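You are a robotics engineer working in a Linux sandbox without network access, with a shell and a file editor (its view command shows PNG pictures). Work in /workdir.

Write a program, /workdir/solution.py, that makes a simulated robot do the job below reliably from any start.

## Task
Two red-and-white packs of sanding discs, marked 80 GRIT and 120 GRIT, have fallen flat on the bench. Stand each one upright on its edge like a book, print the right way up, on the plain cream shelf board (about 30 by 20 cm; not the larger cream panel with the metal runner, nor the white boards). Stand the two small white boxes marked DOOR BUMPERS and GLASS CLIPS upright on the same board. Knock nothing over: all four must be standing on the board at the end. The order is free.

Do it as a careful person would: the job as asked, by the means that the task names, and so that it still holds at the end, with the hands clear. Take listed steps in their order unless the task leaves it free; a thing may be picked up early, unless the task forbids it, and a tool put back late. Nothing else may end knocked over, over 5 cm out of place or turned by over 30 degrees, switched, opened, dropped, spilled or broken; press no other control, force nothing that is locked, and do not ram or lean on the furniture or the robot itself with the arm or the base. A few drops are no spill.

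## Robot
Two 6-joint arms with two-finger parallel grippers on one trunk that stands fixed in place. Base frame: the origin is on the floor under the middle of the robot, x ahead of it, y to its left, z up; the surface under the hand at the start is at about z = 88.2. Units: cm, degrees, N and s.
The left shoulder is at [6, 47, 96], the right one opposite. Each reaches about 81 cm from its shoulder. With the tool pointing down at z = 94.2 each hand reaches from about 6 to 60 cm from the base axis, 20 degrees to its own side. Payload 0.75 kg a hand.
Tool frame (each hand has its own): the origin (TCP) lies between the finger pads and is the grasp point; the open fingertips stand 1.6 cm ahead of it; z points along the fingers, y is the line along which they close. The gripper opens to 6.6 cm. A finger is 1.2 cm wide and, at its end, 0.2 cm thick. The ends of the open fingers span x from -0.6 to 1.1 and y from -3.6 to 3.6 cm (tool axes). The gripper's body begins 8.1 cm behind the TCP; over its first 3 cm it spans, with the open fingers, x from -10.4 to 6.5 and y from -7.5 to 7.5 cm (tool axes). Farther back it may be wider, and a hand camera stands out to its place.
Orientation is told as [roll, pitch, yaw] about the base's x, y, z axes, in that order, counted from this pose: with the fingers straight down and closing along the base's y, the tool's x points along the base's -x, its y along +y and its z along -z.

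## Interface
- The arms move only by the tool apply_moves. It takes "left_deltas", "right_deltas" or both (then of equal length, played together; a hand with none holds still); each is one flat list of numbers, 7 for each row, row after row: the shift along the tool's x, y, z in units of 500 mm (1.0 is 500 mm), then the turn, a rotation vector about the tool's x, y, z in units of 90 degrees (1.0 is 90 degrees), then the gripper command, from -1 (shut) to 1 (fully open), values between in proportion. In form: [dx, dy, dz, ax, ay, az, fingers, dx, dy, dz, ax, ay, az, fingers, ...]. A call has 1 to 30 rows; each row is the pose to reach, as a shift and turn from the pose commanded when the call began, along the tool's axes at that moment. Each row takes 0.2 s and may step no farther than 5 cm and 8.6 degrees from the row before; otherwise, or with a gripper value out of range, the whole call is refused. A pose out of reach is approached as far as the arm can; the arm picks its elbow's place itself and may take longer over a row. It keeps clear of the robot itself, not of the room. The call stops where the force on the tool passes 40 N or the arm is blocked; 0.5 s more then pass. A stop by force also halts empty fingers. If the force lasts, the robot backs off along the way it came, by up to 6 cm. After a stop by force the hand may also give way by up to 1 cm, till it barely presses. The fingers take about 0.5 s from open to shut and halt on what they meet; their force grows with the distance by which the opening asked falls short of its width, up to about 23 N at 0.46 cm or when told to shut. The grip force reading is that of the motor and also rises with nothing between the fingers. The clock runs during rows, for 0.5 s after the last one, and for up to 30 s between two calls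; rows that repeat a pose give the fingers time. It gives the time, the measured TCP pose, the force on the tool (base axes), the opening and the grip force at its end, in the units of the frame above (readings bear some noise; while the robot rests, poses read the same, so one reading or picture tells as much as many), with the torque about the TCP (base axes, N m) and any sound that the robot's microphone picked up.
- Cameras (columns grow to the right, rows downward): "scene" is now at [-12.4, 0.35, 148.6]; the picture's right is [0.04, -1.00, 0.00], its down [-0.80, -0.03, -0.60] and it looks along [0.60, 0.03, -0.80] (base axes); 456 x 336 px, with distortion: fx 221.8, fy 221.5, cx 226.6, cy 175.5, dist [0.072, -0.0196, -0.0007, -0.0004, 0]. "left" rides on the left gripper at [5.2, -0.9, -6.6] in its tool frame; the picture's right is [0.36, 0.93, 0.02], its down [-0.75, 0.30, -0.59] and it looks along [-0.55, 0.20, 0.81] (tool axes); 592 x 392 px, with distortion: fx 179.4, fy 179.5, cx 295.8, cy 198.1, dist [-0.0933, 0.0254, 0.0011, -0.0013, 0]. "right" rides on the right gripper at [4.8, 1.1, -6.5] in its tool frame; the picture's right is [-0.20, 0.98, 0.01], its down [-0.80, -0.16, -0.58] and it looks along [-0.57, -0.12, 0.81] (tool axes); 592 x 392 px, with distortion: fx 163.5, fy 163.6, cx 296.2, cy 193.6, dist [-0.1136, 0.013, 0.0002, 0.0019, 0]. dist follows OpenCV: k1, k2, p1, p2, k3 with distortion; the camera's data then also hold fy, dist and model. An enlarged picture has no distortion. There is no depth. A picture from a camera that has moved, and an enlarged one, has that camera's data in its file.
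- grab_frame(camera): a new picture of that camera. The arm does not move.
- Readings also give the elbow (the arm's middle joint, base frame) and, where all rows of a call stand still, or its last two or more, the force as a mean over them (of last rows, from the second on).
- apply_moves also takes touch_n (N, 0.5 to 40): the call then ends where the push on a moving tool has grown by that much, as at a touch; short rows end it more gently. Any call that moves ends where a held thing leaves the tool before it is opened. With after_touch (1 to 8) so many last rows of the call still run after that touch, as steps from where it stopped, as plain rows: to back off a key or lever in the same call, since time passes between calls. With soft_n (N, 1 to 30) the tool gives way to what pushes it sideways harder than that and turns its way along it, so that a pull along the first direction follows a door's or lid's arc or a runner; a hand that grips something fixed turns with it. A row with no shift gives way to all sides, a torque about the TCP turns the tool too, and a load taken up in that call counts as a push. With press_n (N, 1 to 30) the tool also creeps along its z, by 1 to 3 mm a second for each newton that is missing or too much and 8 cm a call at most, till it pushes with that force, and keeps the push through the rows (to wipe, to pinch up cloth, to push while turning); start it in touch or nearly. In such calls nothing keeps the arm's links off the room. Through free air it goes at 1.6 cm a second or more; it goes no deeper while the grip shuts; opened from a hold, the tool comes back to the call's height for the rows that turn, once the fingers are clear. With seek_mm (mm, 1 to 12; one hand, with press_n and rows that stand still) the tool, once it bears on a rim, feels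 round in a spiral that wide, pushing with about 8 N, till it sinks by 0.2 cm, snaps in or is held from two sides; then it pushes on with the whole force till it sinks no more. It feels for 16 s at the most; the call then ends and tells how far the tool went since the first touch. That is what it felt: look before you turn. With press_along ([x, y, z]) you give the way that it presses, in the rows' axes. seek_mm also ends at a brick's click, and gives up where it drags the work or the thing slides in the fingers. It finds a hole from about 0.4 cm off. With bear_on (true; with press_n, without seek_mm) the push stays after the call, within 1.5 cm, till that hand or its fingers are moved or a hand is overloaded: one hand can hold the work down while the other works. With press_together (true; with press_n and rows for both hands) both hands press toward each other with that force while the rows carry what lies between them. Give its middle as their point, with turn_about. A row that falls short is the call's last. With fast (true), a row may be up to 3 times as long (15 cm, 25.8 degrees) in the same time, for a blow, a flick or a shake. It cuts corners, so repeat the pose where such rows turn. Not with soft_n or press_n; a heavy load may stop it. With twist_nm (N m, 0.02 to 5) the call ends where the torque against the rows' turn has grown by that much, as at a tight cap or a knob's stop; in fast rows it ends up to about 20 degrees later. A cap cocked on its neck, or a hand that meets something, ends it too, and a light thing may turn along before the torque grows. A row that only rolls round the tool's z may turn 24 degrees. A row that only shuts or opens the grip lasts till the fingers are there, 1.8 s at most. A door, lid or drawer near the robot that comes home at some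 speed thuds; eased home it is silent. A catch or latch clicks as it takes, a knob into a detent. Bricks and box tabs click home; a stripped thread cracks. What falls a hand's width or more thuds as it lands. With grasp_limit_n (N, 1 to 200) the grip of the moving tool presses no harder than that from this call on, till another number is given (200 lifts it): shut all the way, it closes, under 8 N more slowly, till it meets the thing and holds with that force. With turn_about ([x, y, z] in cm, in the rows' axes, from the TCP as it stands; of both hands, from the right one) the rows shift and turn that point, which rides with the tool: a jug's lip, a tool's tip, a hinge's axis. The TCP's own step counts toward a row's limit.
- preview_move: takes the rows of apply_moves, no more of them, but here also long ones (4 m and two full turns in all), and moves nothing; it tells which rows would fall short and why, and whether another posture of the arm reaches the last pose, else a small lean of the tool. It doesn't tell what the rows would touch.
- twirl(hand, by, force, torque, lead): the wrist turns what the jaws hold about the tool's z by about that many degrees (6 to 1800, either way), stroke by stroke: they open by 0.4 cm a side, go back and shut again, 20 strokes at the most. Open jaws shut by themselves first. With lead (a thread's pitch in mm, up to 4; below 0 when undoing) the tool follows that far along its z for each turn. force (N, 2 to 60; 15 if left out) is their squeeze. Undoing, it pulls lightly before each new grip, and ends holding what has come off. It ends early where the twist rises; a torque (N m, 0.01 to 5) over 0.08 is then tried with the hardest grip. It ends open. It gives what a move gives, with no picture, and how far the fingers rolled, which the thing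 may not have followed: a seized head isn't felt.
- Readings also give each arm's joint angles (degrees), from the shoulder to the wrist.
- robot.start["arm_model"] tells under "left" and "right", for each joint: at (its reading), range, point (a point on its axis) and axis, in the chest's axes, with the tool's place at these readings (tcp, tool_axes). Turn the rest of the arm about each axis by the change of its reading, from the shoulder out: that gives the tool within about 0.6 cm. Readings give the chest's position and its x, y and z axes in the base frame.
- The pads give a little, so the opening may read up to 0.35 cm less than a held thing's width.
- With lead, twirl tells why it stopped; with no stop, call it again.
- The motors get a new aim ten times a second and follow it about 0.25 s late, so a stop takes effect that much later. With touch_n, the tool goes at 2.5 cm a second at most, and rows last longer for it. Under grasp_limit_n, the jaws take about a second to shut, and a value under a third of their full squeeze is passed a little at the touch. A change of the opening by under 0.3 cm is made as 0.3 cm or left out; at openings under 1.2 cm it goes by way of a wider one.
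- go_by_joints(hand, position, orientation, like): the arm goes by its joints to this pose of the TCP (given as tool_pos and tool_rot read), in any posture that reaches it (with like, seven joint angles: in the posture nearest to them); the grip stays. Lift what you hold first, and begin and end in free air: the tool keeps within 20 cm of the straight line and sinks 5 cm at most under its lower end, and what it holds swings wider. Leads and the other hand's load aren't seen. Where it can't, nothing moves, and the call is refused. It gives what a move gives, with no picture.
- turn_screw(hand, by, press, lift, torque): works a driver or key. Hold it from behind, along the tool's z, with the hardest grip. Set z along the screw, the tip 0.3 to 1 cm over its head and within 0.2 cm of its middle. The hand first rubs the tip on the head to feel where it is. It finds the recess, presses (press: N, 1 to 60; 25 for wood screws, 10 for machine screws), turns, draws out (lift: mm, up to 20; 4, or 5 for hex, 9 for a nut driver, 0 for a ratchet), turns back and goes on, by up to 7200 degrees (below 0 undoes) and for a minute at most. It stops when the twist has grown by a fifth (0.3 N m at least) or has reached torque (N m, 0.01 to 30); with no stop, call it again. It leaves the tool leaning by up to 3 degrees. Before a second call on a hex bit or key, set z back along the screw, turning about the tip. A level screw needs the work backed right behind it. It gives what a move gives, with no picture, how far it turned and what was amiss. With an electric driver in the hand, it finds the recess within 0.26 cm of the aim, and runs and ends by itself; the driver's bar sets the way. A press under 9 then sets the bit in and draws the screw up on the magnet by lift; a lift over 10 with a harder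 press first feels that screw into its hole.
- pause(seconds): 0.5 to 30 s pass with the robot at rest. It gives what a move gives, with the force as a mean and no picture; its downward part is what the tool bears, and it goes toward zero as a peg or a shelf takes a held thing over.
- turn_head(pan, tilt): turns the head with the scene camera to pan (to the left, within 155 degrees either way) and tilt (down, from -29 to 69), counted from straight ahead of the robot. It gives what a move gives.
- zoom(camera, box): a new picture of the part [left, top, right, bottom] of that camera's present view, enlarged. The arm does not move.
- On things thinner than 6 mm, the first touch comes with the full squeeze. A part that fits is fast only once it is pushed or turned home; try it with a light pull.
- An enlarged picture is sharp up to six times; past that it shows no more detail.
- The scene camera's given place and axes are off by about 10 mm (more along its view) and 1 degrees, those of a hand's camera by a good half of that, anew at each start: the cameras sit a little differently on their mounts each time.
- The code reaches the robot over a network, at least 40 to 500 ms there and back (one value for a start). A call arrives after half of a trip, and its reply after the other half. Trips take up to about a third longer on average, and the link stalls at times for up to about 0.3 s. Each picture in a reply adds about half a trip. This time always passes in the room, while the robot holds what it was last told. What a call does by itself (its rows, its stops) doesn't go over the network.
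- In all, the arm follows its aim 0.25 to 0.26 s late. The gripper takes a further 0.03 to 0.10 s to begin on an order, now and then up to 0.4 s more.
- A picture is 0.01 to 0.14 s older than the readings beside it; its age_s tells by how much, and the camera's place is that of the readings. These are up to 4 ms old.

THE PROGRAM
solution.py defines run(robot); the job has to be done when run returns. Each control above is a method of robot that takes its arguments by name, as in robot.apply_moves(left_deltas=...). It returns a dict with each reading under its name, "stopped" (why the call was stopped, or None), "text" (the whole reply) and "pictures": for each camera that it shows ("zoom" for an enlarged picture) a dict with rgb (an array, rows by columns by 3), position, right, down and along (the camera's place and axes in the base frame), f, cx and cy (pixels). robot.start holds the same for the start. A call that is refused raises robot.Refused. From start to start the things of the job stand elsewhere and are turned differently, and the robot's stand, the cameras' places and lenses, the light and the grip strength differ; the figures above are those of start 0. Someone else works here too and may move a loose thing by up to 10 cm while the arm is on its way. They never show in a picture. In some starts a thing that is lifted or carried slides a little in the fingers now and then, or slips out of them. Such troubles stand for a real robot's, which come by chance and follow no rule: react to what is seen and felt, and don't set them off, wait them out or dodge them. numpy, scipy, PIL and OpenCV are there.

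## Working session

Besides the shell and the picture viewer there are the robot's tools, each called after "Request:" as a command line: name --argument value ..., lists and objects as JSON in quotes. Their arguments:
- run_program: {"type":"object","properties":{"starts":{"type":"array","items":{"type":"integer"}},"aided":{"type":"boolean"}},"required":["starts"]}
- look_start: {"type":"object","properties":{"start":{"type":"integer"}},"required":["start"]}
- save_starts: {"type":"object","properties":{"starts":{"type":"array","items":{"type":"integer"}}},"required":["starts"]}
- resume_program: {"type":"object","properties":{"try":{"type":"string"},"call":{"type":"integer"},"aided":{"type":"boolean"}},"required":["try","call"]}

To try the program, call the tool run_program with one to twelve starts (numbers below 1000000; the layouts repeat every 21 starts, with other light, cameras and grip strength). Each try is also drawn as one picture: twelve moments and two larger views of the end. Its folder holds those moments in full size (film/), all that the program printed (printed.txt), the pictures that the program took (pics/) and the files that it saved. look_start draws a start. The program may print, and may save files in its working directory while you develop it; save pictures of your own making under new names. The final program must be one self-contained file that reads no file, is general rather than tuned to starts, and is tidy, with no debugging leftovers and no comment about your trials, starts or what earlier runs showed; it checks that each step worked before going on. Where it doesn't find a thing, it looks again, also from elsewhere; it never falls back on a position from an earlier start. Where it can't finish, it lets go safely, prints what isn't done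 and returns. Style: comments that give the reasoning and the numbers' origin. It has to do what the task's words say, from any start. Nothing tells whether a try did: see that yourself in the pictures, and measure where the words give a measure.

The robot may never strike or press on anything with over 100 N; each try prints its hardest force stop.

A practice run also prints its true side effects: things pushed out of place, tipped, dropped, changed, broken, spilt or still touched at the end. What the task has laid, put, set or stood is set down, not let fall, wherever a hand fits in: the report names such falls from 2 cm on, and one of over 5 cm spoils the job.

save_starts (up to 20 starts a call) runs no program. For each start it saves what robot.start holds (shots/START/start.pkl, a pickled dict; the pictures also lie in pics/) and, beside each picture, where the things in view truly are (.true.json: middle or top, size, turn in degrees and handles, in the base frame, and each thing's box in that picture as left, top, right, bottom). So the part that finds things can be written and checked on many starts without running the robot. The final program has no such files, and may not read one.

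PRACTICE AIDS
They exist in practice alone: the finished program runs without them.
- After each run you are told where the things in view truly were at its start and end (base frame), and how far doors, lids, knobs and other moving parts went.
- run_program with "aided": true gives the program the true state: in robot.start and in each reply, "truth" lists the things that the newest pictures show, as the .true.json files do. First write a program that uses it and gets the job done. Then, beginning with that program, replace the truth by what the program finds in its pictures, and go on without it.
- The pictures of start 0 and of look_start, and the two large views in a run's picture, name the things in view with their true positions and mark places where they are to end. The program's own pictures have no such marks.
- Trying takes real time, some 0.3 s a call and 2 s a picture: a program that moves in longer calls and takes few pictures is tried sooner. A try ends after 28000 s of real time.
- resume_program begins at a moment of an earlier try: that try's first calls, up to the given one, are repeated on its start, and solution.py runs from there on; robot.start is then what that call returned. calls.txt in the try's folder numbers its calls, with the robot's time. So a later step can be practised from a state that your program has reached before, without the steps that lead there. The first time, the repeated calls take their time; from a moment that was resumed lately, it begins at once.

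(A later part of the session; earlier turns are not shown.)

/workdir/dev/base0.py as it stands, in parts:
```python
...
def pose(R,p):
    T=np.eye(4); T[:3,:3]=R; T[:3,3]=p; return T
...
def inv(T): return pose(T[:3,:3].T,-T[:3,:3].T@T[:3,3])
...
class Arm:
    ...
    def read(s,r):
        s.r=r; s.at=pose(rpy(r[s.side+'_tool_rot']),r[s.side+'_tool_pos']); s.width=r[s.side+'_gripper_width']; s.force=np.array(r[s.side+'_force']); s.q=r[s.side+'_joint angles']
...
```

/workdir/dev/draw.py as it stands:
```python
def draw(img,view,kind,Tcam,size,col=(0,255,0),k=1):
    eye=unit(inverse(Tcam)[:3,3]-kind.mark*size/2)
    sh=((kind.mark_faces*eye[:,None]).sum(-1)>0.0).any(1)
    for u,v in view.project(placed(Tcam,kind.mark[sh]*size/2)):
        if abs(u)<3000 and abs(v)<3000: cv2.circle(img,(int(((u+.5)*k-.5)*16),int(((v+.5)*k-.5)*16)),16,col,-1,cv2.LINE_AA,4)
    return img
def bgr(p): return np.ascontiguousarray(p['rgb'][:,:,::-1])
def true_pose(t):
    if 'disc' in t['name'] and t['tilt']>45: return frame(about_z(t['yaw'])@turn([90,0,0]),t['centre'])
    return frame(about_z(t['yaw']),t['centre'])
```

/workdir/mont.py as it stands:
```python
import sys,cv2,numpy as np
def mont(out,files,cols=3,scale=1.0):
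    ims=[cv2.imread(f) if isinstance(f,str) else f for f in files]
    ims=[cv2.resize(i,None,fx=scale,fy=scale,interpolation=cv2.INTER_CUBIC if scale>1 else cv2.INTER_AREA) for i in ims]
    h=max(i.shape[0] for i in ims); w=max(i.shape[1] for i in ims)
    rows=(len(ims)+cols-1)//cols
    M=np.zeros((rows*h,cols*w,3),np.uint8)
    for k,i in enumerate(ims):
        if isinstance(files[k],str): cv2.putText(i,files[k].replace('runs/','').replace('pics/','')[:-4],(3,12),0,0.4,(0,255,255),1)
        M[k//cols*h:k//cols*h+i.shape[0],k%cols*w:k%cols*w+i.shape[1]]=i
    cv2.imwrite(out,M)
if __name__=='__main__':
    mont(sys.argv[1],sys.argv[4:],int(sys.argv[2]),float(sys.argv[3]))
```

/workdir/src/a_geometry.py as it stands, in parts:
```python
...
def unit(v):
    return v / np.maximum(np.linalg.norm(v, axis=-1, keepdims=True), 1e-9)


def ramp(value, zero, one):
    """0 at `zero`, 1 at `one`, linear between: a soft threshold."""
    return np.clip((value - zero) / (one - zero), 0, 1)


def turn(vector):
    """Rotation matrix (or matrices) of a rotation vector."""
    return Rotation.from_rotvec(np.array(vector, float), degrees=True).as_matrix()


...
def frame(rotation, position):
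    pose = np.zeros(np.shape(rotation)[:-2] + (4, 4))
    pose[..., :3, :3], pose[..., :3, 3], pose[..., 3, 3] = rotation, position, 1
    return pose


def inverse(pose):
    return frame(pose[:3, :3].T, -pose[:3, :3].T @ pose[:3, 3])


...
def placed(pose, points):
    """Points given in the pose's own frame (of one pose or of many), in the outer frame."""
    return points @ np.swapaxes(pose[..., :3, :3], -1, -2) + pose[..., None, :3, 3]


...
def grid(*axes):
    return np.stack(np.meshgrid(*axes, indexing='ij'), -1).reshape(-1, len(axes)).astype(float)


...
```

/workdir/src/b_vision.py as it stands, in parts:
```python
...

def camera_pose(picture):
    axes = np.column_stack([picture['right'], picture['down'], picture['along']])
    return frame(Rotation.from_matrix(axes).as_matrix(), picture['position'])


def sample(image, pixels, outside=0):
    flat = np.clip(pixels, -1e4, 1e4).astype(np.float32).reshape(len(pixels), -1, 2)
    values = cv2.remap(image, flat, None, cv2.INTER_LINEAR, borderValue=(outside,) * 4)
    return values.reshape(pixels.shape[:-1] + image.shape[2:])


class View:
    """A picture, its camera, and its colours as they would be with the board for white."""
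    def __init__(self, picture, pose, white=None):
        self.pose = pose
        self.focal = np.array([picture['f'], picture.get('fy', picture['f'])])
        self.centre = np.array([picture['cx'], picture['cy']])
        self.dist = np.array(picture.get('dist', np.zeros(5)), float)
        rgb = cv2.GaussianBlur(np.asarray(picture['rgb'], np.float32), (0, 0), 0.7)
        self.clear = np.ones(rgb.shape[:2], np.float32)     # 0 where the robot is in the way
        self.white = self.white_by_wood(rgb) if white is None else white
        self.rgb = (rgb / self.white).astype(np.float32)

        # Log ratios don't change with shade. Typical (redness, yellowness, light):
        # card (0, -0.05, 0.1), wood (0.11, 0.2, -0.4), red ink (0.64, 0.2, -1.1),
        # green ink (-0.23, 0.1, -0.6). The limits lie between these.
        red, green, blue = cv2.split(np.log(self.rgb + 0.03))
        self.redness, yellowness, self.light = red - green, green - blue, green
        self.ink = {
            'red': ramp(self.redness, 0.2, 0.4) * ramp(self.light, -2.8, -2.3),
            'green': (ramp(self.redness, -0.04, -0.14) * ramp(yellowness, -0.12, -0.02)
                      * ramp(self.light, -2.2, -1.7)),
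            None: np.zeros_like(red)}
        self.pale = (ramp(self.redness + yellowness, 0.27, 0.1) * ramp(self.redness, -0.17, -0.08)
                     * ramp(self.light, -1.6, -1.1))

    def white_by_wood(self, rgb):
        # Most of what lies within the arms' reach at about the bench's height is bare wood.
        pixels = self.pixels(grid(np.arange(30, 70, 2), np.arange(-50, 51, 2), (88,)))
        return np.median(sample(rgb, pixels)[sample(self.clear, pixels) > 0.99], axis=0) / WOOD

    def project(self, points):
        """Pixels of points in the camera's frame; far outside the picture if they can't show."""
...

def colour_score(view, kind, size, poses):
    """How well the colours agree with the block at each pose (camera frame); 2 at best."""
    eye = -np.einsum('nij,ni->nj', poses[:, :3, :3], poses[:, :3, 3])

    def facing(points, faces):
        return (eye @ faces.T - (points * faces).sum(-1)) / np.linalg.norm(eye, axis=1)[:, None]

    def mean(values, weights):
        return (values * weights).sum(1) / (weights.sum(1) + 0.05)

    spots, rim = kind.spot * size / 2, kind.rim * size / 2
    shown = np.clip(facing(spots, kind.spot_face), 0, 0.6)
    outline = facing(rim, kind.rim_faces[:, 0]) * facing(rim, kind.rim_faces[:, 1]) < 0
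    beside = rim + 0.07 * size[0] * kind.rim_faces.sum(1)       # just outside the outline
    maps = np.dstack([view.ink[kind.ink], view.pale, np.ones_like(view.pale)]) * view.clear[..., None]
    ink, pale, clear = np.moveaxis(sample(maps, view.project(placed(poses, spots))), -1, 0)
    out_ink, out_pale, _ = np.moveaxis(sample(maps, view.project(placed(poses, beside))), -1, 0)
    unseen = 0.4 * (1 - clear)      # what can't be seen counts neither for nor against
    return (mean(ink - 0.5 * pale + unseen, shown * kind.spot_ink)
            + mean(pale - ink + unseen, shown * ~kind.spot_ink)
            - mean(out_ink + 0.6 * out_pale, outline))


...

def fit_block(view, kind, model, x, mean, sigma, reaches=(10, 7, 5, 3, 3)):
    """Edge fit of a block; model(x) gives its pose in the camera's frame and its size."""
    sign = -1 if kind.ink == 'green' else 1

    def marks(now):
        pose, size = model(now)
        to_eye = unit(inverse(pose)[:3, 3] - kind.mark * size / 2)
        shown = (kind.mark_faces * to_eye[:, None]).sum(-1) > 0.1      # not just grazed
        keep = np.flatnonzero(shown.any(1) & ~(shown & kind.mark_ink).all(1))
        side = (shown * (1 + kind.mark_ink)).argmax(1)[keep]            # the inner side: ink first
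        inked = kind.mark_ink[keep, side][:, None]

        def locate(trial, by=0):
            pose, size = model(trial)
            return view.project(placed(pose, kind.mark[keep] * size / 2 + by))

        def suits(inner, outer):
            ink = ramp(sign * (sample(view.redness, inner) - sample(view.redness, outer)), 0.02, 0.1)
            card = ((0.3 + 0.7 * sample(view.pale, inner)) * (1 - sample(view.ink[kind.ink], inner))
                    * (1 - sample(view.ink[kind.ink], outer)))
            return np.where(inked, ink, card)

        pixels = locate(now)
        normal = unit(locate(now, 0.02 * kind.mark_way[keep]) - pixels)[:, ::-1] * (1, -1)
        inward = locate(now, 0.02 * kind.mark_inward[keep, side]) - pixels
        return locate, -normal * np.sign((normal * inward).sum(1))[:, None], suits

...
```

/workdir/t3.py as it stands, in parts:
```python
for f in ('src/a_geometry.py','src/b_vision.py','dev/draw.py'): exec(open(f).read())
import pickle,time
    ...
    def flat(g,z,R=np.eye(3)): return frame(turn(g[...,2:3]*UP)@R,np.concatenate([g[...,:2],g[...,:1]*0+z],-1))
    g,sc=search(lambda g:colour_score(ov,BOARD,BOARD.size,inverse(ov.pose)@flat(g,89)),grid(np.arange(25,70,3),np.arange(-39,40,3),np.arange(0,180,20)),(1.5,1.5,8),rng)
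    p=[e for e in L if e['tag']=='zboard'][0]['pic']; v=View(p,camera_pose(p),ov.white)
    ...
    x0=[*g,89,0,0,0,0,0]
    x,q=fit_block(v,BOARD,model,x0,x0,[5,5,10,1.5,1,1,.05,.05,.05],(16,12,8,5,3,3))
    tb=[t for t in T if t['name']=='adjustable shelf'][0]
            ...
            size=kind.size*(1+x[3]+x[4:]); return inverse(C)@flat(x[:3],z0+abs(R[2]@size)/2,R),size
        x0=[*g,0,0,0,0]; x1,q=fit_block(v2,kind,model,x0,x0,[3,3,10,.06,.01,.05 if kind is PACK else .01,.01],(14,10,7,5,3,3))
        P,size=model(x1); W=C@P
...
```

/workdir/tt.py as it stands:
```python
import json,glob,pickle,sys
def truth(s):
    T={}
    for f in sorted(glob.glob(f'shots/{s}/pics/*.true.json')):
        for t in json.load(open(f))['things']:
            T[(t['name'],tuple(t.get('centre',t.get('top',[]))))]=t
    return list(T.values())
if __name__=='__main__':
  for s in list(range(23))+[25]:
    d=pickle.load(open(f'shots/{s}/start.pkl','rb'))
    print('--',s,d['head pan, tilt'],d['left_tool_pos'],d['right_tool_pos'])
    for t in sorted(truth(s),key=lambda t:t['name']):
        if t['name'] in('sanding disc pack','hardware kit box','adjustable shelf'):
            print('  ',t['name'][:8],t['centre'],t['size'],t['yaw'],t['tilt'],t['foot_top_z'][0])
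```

View /workdir/v/a.png

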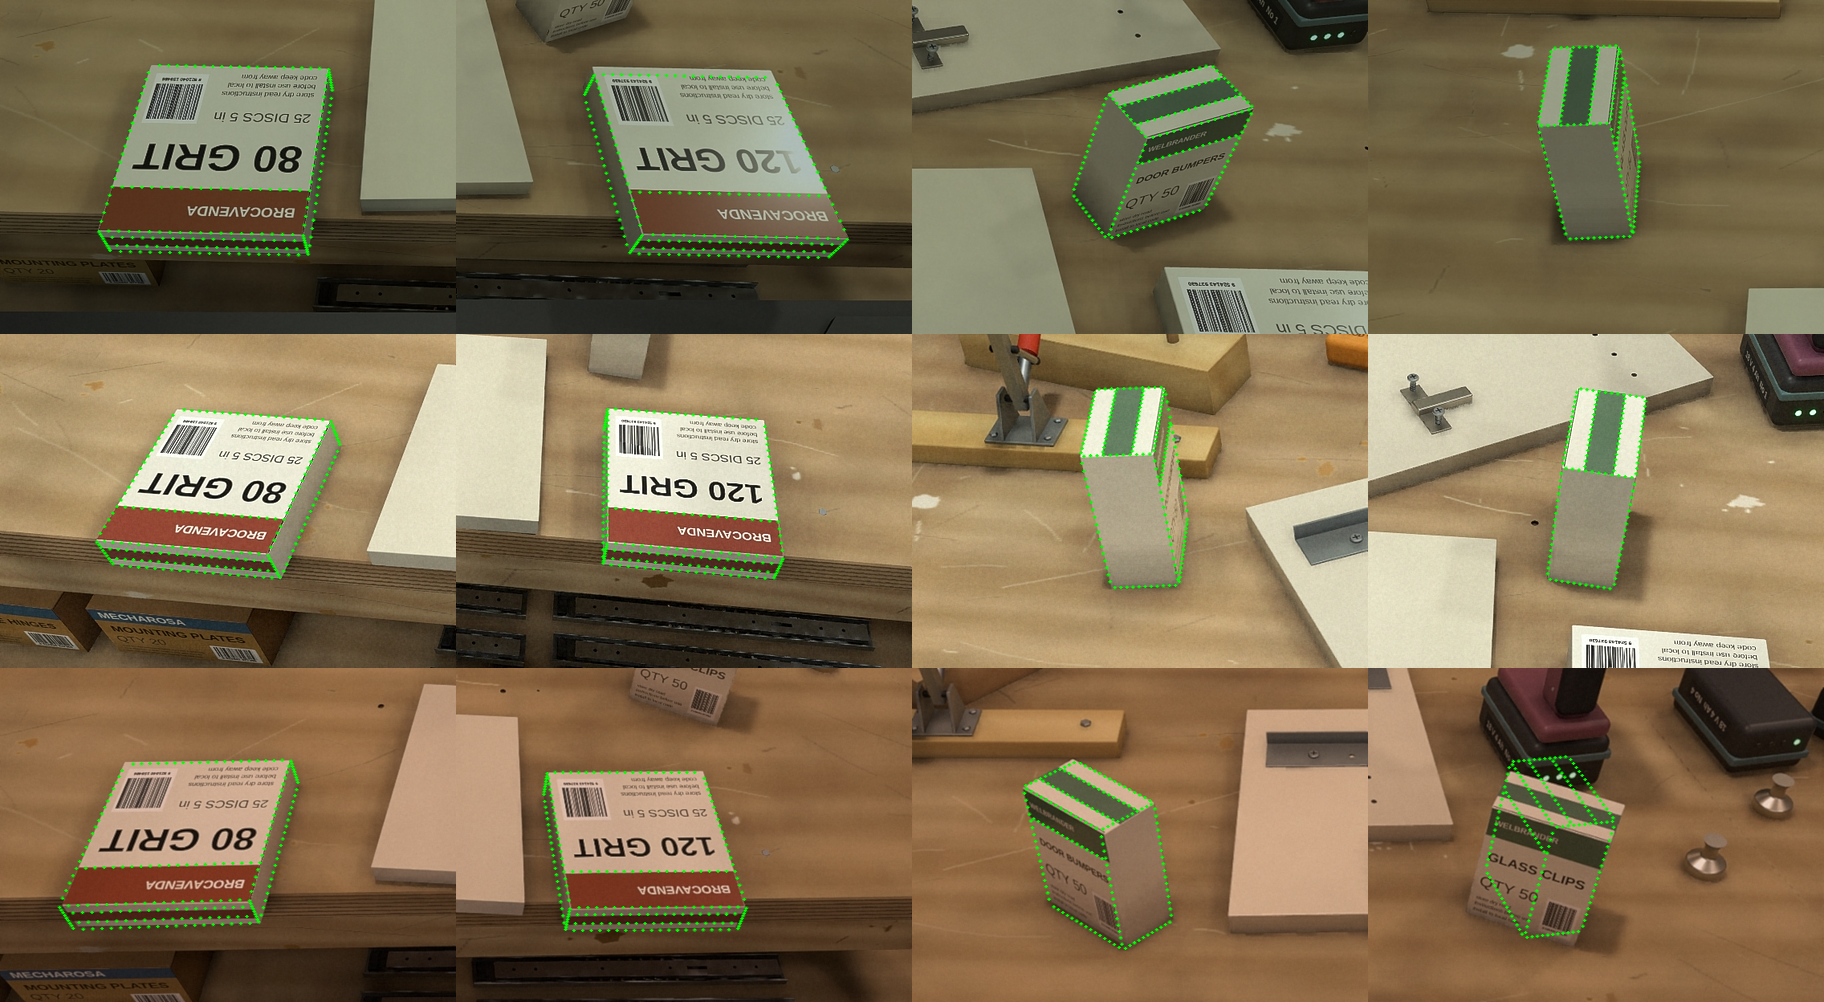

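```bash
cd /workdir; python3 - <<'E'
s=open('src/b_vision.py').read()
a=s.index("        red, green, blue = cv2.split"); b=s.index("    def white_by_wood")
s=s[:a]+'''        red, green, blue = cv2.split(np.log(self.rgb + 0.03))
        redness, yellowness, self.light = red - green, green - blue, green
        self.tint = redness - 0.55 * yellowness     # 0 for wood, and for card lit by the wood
        self.ink = {
            'red': ramp(self.tint, 0.1, 0.3) * ramp(self.light, -2.8, -2.3),
            'green': (ramp(self.tint, -0.06, -0.16) * ramp(redness, 0.08, 0)
                      * ramp(yellowness, -0.12, -0.02) * ramp(self.light, -2.2, -1.7)),
            None: np.zeros_like(red)}
        self.pale = (ramp(redness + yellowness, 0.29, 0.12) * ramp(abs(self.tint), 0.16, 0.08)
                     * ramp(self.light, -1.6, -1.1))
        self.bright = self.pale * ramp(self.light, -0.7, -0.3)      # card or board facing up

'''+s[b:]
a=s.index("def colour_score"); b=s.index("def fit_block")
s=s[:a]+'''def colour_score(view, kind, sizes, poses):
    """How well the colours agree with the block at each pose (camera frame); 2 at best."""
    half = np.reshape(sizes, (-1, 1, 3)) / 2
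    eye = -np.einsum('nij,ni->nj', poses[:, :3, :3], poses[:, :3, 3])

    def facing(points, faces):
        return (eye @ faces.T - (points * faces).sum(-1)) / np.linalg.norm(eye, axis=1)[:, None]

    def mean(values, weights):
        return (values * weights).sum(1) / (weights.sum(1) + 0.05)

    def colours(points):
        return np.moveaxis(sample(maps, view.project(placed(poses, points))), -1, 0)

    maps = np.dstack([view.ink[kind.ink], view.pale, view.bright, view.clear]) * view.clear[..., None]
    spots, rim = kind.spot * half, kind.rim * half
    shown = np.clip(facing(spots, kind.spot_face), 0, 0.6)
    outline = facing(rim, kind.rim_faces[:, 0]) * facing(rim, kind.rim_faces[:, 1]) < 0
    ink, pale, bright, clear = colours(spots)
    card = np.where(view.pose[2, :3] @ poses[:, :3, :3] @ kind.spot_face.T > 0.7, bright, pale)
    out_ink, out_pale, _, _ = colours(rim + 0.7 * kind.rim_faces.sum(1))    # beside the outline
    unseen = 0.4 * (1 - clear)      # what can't be seen counts neither for nor against
    return (mean(ink - 0.5 * card + unseen, shown * kind.spot_ink)
            + mean(card - ink + unseen, shown * ~kind.spot_ink)
            - mean(out_ink + (0.4 if kind.ink else 1) * out_pale, outline))


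def search(score, guesses, spread):
    """The best parameters found by breeding from the best guesses, and their score.

    spread holds the first step for each parameter, or rows of steps in several together.
    """
    spread = np.diag(spread) if np.ndim(spread) == 1 else spread
    for shrink in (1, 0.75, 0.55, 0.4, 0.3, 0.2, 0.12):
        best = guesses[np.argsort(-score(guesses))[:40]]
        young = np.repeat(best, 10, axis=0)
        guesses = np.vstack([best, young + shrink * RANDOM.normal(size=young.shape) @ spread])
    scores = score(guesses)
    return guesses[scores.argmax()], scores.max()


def colour_steps(view, pixels, outward, offsets, suits):
    """For each mark and each offset along its normal, how much like its edge that looks (0 to 1).

    suits(inner, outer) rates the colours at pixels on both sides of a step.
    """
    step = outward[:, None]
    line = pixels[:, None] + step * offsets[:, None]
    inner, outer = sample(view.rgb, line - 0.7 * step), sample(view.rgb, line + 0.7 * step)
    slope = np.linalg.norm(inner - outer, axis=-1)
    peak = slope >= cv2.dilate(slope, np.ones((1, 7), np.uint8))
    peak[:, [0, -1]] = False
    contrast = slope / (0.1 + np.linalg.norm(inner + outer, axis=-1) / 2)
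    clear = sample(view.clear, line - 3 * step) * sample(view.clear, line + 3 * step) > 0.99
    return peak * clear * ramp(contrast, 0.015, 0.08) * suits(line - 2 * step, line + 2 * step)


def fit_marks(view, marks, x, mean, sigma, reaches):
    """Moves the parameters x, believed to be mean +- sigma, till a model's edges lie on the picture's.

    marks(x) gives a function from parameters to the pixels of the marks that show at x, their
    outward normals and their rating of colours. Edges are sought within each of the reaches
    (pixels) in turn. Returns x and the share of the marks that lie on an edge.
    """
    x, sigma = np.array(x, float), np.array(sigma, float)
    for reach in reaches:
        locate, outward, suits = marks(x)
        pixels = locate(x)
        seen = sample(view.clear, pixels) > 0.99 if len(pixels) else np.zeros(0)
        if seen.sum() < 20:
            return x, 0.0
        rows, offsets = np.arange(len(pixels)), np.arange(-reach, reach + 0.01, 0.25)
        steps = colour_steps(view, pixels, outward, offsets, suits) * seen[:, None]
        slopes = np.column_stack([((locate(x + d) - pixels) * outward).sum(1) * 1000
                                  for d in np.diag(sigma / 1000)]) * seen[:, None]
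        pull = (mean - x) / sigma

        # First the move that suits all marks together, so that print or a neighbouring edge
        # can't capture a part of them; then least squares on the steps nearest to that.
        width = 0.6 + reach / 8
        nearness = np.minimum(steps @ np.exp(-((offsets[:, None] - offsets) / width) ** 2), 1)
        nearness[:, [0, -1]] = 0

        def score(moves):
            index = np.clip(np.rint((moves @ slopes.T + reach) * 4), 0, len(offsets) - 1)
            return nearness[rows, index.astype(int)].sum(1) - ((moves - pull) ** 2).sum(1)

        stiffness = slopes.T @ slopes / seen.sum() / (reach / 8) ** 2 + np.eye(len(x))
        spread = np.linalg.cholesky(np.linalg.inv(stiffness)).T
        guesses = RANDOM.normal(size=(1500, len(x))) @ spread * np.linspace(0, 2, 1500)[:, None]
        move, _ = search(score, guesses, 0.7 * spread)
        for _ in range(4):
            trust = steps * np.exp(-((offsets - (slopes @ move)[:, None]) / (1.5 * width)) ** 2)
            offset, trust = offsets[trust.argmax(1)], trust.max(1)
            move = np.linalg.solve(slopes.T @ (slopes * trust[:, None]) + np.eye(len(x)),
                                   slopes.T @ (offset * trust) + pull)
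        x += move * sigma
    return x, ((abs(offset - slopes @ move) < 1.3) & (trust > 0.1))[seen].mean()


'''+s[b:]
s=s.replace("reaches=(10, 7, 5, 3, 3)","reaches=(20, 12, 6, 3)")
s=s.replace('''        inked = kind.mark_ink[keep, side][:, None]
''','''        inked, crease = kind.mark_ink[keep, side][:, None], shown[keep].all(1)[:, None]
''')
a=s.index("            ink = ramp(sign"); b=s.index("        pixels = locate(now)")
s=s[:a]+'''            ink = ramp(sign * (sample(view.tint, inner) - sample(view.tint, outer)), 0.02, 0.1)
            no_ink = (1 - sample(view.ink[kind.ink], inner)) * (1 - sample(view.ink[kind.ink], outer))
            pale_in, pale_out = sample(view.pale, inner), sample(view.pale, outer)
            beyond = np.where(crease, pale_out, 1 - pale_out)       # more card, or likely wood
            return np.where(inked, ink, no_ink * (0.4 + 0.6 * pale_in) * (0.5 + 0.5 * beyond))

'''+s[b:]
s=s.replace("def camera_pose","RANDOM = np.random.default_rng(0)\n\n\ndef camera_pose",1).replace("0.545])\n\n\nRANDOM","0.545])\n\nRANDOM")
open('src/b_vision.py','w').write(s)
s=open('t3.py').read()
s=s.replace(",rng)",")").replace(",(16,12,8,5,3,3)","").replace(",(14,10,7,5,3,3)","").replace("np.arange(25,70,3),np.arange(-39,40,3),np.arange(0,180,20)","np.arange(25,70,2.5),np.arange(-35,36,2.5),np.arange(0,180,15)")
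open('t3.py','w').write(s)
E
python3 t3.py
```

```text
0 board 0.99 0.99 [ 0.48 -0.72 -0.63] -0.2 [ 0.48  0.02  0.01 -0.01 -0.06] 0.18
    zpack 1.96 0.98 [-0.01 -0.02 -0.12] 0.2 [-0.03 -0.23  0.06]
    zpack 1.93 0.98 [ 0.19 -0.23 -0.09] -0.3 [ 0.01 -0.19  0.04]
    zbox 1.95 1.0 [ 0.18 -0.09 -0.02] 0.9 [-0.06 -0.02 -0.03]
    zbox 1.96 0.99 [ 0.05  0.09 -0.03] 0.4 [-0.06 -0.05 -0.06]
1 board 0.98 1.0 [ 0.12  0.02 -0.52] -0.0 [ 0.58 -0.7   0.01 -0.01 -0.06] 0.13
    zpack 1.96 0.98 [ 0.02  0.1  -0.08] 0.5 [-0.02 -0.16  0.05]
    zpack 1.97 0.99 [ 0.11 -0.17 -0.09] 0.1 [ 0.03 -0.18  0.05]
    zbox 1.8 0.96 [ 0.06  0.15 -0.05] 0.6 [-0.01 -0.   -0.11]
    zbox 1.62 0.97 [ 0.04 -0.06 -0.02] 0.7 [ 0.    0.01 -0.03]
2 board 0.98 0.99 [ 0.83  0.41 -0.43] -0.0 [-0.11 -0.28  0.01 -0.01 -0.08] 0.13
    zpack 1.89 0.99 [-0.13 -0.02 -0.06] 0.2 [-0.02 -0.12  0.02]
    zpack 1.59 0.96 [ 0.14 -0.15 -0.05] 0.6 [ 0.02 -0.1   0.  ]
    zbox 1.81 0.94 [ 0.1  -0.06 -0.06] 0.2 [-0.08 -0.05 -0.11]
    zbox 1.98 1.0 [-0.06  0.13 -0.06] -0.0 [-0.05 -0.07 -0.12]
3 board 1.0 0.98 [ 0.02 -0.55  0.87] -0.7 [-0.16 -0.07  0.01 -0.01 -0.08] 0.14
    zpack 1.97 0.99 [-0.18  0.01 -0.08] 0.9 [-0.03 -0.05 -0.09]
    zpack 1.98 0.89 [-0.06 -0.11 -0.03] 0.7 [-0.01  0.03 -0.14]
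    zbox 1.74 0.98 [ 0.24 -0.2  -0.09] 0.3 [ 0.01 -0.03 -0.08]
    zbox 1.98 0.94 [-0.07  0.11 -0.07] 0.6 [ 0.01 -0.04 -0.04]
4 board 1.0 1.0 [-0.7  -0.73  1.55] -0.0 [-0.55  0.62  0.01 -0.01 -0.06] 0.14
    zpack 1.97 0.96 [ 0.03  0.1  -0.06] 0.0 [-0.01 -0.12 -0.  ]
    zpack 1.6 0.97 [ 0.06 -0.1  -0.06] -0.2 [ 0.06 -0.12  0.01]
    zbox 1.85 1.0 [ 0.04 -0.09  0.01] 0.5 [-0.02 -0.06  0.02]
    zbox 1.71 0.98 [ 0.03  0.12 -0.  ] 0.0 [-0.05 -0.08 -0.  ]
5 board 0.98 0.99 [-2.08 -0.33  0.6 ] -0.1 [-0.75  0.14  0.01 -0.01 -0.07] 0.16
    zpack 1.97 0.98 [-0.15  0.14 -0.11] 0.7 [-0.06 -0.13  0.02]
    zpack 1.97 0.96 [ 0.17 -0.17 -0.13] 0.4 [-0.01 -0.17  0.05]
    zbox 1.97 0.96 [ 0.35 -0.07 -0.1 ] 0.1 [ 0.06 -0.06 -0.1 ]
    zbox 1.56 0.9 [ 0.02  0.25 -0.09] 0.4 [ 0.01 -0.05 -0.09]
6 board 0.97 1.0 [ 1.5   1.55 -2.1 ] 1.0 [-0.82 -0.33  0.   -0.01 -0.03] 0.13
    zpack 1.95 0.98 [-0.14  0.05 -0.12] 0.0 [-0.02 -0.14  0.06]
    zpack 1.94 0.98 [ 0.09 -0.19 -0.14] -0.3 [ 0.05 -0.18  0.1 ]
    zbox 1.98 0.98 [-0.02  0.06 -0.06] -0.1 [ 0.01 -0.06 -0.13]
    zbox 1.86 0.99 [ 0.14 -0.03 -0.05] 0.8 [ 0.04 -0.08 -0.1 ]
7 board 1.0 0.99 [ 0.92  0.03 -0.16] -0.0 [-0.19  0.32 -0.    0.   -0.  ] 0.13
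    zpack 1.94 0.98 [-0.06  0.09 -0.1 ] 0.5 [-0.05 -0.2   0.11]
    zpack 1.93 1.0 [ 0.21 -0.2  -0.13] 0.2 [ 0.01 -0.25  0.15]
    zbox 1.84 0.97 [ 0.11  0.2  -0.1 ] 0.8 [-0.02 -0.05 -0.1 ]
    zbox 1.89 1.0 [ 0.23 -0.09 -0.09] 0.6 [-0.02 -0.07 -0.08]
8 board 0.98 1.0 [ 1.02 -0.02 -1.54] 0.3 [-0.36  0.21 -0.    0.   -0.03] 0.14
    zpack 1.99 0.99 [-0.17  0.16 -0.09] 0.7 [-0.04 -0.18  0.07]
    zpack 1.99 0.97 [ 0.19 -0.16 -0.09] 0.1 [ 0.01 -0.18  0.07]
    zbox 1.99 0.94 [-0.13  0.22 -0.01] 0.2 [-0.03  0.01 -0.02]
    zbox 1.95 0.99 [ 0.13 -0.02  0.  ] 0.9 [ 0.01 -0.01  0.01]
9 board 1.0 0.98 [ 1.4   1.84 -1.81] 0.5 [-1.52 -0.43 -0.   -0.   -0.05] 0.13
    zpack 1.93 0.97 [ 0.17  0.14 -0.11] -0.3 [-0.03 -0.12  0.06]
    zpack 1.95 0.97 [-0.05 -0.03 -0.12] -0.6 [ 0.04 -0.15  0.08]
    zbox 1.94 0.94 [ 0.21 -0.01 -0.08] -0.3 [-0.06 -0.05 -0.06]
    zbox 1.92 0.98 [ 0.07 -0.21 -0.12] -0.2 [ 0.02  0.02 -0.14]
```

```bash
cd /workdir; cat > t4.py <<'E'
for f in ('src/a_geometry.py','src/b_vision.py','dev/draw.py'): exec(open(f).read())
import pickle,time
from mont import mont
DOWN=np.diag([-1.,1,-1])
ims=[]
for s in range(4):
    d=pickle.load(open(f'shots/{s}/start.pkl','rb'))
    for side in ('left','right'):
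        T=frame(Rotation.from_euler('xyz',d[side+'_tool_rot'],degrees=True).as_matrix()@DOWN,d[side+'_tool_pos']); p=d['pictures'][side]
        v=View(p,camera_pose(p))
        P=grid((-.6,.6),(-3.3,3.3),(1.6,0))
        uv=v.pixels(placed(T,P)); c=uv.mean(0).astype(int)
        im=cv2.resize((255*(bgr(p)/255)**.6).astype('uint8'),None,fx=3,fy=3,interpolation=cv2.INTER_CUBIC)
        for u in uv: cv2.circle(im,tuple(((u+.5)*3).astype(int)),2,(0,0,255),-1)
        ims.append(im[(c[1]-50)*3:(c[1]+70)*3,(c[0]-105)*3:(c[0]+105)*3].copy())
mont('v/a.png',ims[:6],3,1)
E
python3 t4.py
```

```text
(no output)
```

View /workdir/v/a.png

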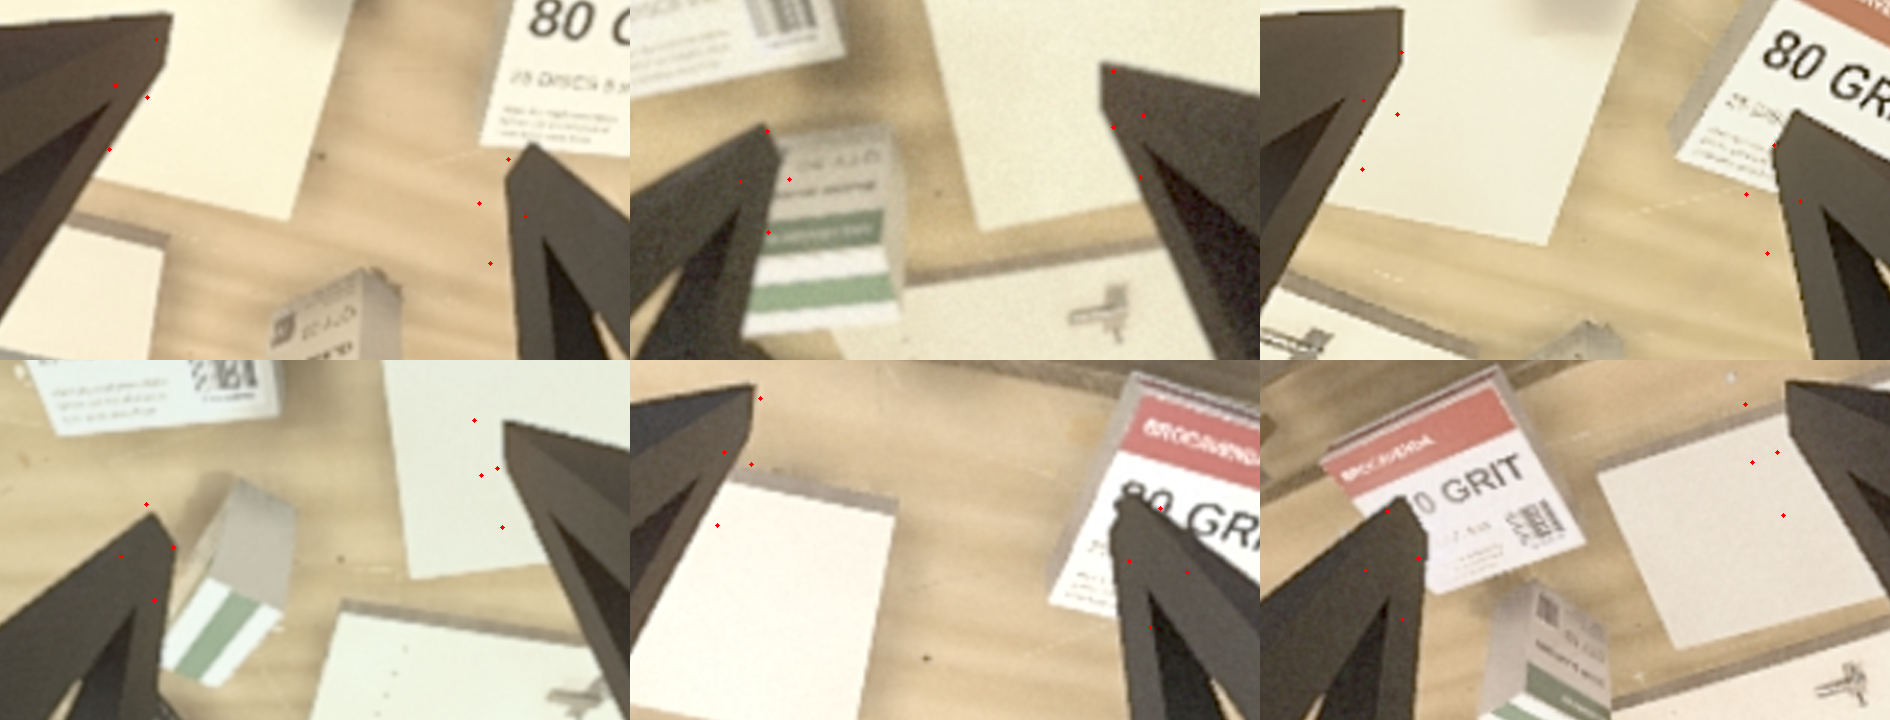

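```bash
cd /workdir; cat > t5.py <<'E'
for f in ('src/a_geometry.py','src/b_vision.py','dev/draw.py'): exec(open(f).read())
import pickle,time
from mont import mont
np.set_printoptions(precision=2,suppress=True,linewidth=200)
DOWN=np.diag([-1.,1,-1])
V=[]
for s in range(40):
    d=pickle.load(open(f'shots/{s}/start.pkl','rb'))
    for side in ('left','right'):
        T=frame(Rotation.from_euler('xyz',d[side+'_tool_rot'],degrees=True).as_matrix()@DOWN,d[side+'_tool_pos']); p=d['pictures'][side]
        v=View(p,camera_pose(p)); V.append((v,inverse(T)@v.pose,p))
def outline(g):
    A=[g[0],g[1],-1.4]; B=[g[2],g[3],1.6]; C=[g[2],g[4],1.6]; D=[g[5],g[4],1.6]; E=[g[6],g[7],-1.4]
    return np.array([[A,B],[C,D],[D,E]])
def pts(g,w=6.6):
    o=outline(g)+[0,w/2,0]; t=np.linspace(.1,.9,10)[:,None]
    P=np.concatenate([a+t*(b-a) for a,b in o]); W=np.concatenate([0*t+(b-a) for a,b in o])
    return np.r_[P,P*[1,-1,1]],np.r_[W,-W*[1,-1,1]]
g=np.array([1.6,1.0,.6,.25,.1,-.6,-1.6,.3])
def fit(v,M,g,sg,x0=None,reaches=(24,12,6,3)):
    def mount(x): return frame(M[:3,:3]@turn(x[3:6]),M[:3,3]+x[:3])
    def marks(now):
        def locate(x,by=0): return v.project(placed(inverse(mount(x)),pts(x[6:])[0]+by))
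        n=unit(locate(now,.01*pts(now[6:])[1])-locate(now))[:,::-1]*(-1,1)
        return locate,n,lambda i,o: ramp(sample(v.light,o)-sample(v.light,i),.2,.7)*ramp(sample(v.light,i),-.9,-1.3)
    m=np.r_[np.zeros(6),g]
    return fit_marks(v,marks,m if x0 is None else np.r_[x0[:6],g],m,np.r_[.4,.4,.4,.4,.4,.4,np.ones(8)*sg],reaches),mount
R=[fit(v,M,g,1e-3)[0] for v,M,p in V]
for it in range(5):
    R=[fit(v,M,g,.15,r[0],(8,3))[0] for (v,M,p),r in zip(V,R)]
    A=np.array([r[0] for r in R]); g=np.median(A[:,6:],0); print(g,A[:,:6].mean(0),np.mean([r[1] for r in R]))
R=[fit(v,M,g,1e-3) for v,M,p in V]
A=np.array([r[0][0] for r in R]); q=np.array([r[0][1] for r in R]); print(A[:,:6].mean(0),A[:,:6].std(0),abs(A[:,:6]).max(0),np.sort(q)[:12],A[::2,:6].mean(0),A[1::2,:6].mean(0))
ims=[]
for k in np.argsort(q)[:6]:
    v,M,p=V[k]; (x,_),mount=R[k]; im=cv2.resize(bgr(p),None,fx=2,fy=2)
    for u in v.project(placed(inverse(mount(x)),pts(g)[0])): cv2.circle(im,tuple(((u+.5)*2).astype(int)),1,(0,0,255),-1)
    ims.append(im[200:520,300:880].copy())
mont('v/a.png',ims,3,1)
E
python3 t5.py
```

```text
[ 1.39  1.    0.57  0.26  0.09 -0.44 -1.47  0.36] [-0.24  0.07 -0.14 -0.06  0.02 -0.01] 0.9570833333333333
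[ 1.36  1.05  0.57  0.26  0.07 -0.41 -1.43  0.33] [-0.26  0.07 -0.14 -0.02  0.03 -0.  ] 0.9668749999999999
[ 1.36  1.1   0.58  0.26  0.05 -0.39 -1.4   0.31] [-0.26  0.08 -0.11 -0.02  0.02 -0.  ] 0.9670833333333333
[ 1.35  1.14  0.59  0.27  0.04 -0.38 -1.39  0.3 ] [-0.26  0.08 -0.09 -0.02  0.02 -0.  ] 0.9660416666666667
[ 1.35  1.17  0.6   0.27  0.04 -0.36 -1.37  0.3 ] [-0.25  0.08 -0.08 -0.02  0.03 -0.  ] 0.9666666666666668
[-0.24  0.08 -0.07 -0.    0.03  0.  ] [0.4  0.36 0.51 0.16 0.09 0.45] [1.06 0.9  1.29 0.36 0.28 1.54] [0.27 0.28 0.63 0.77 0.8  0.8  0.8  0.82 0.82 0.95 0.97 0.97] [-0.32  0.08 -0.05 -0.    0.02 -0.13] [-0.17  0.09 -0.09 -0.01  0.04  0.13]
```

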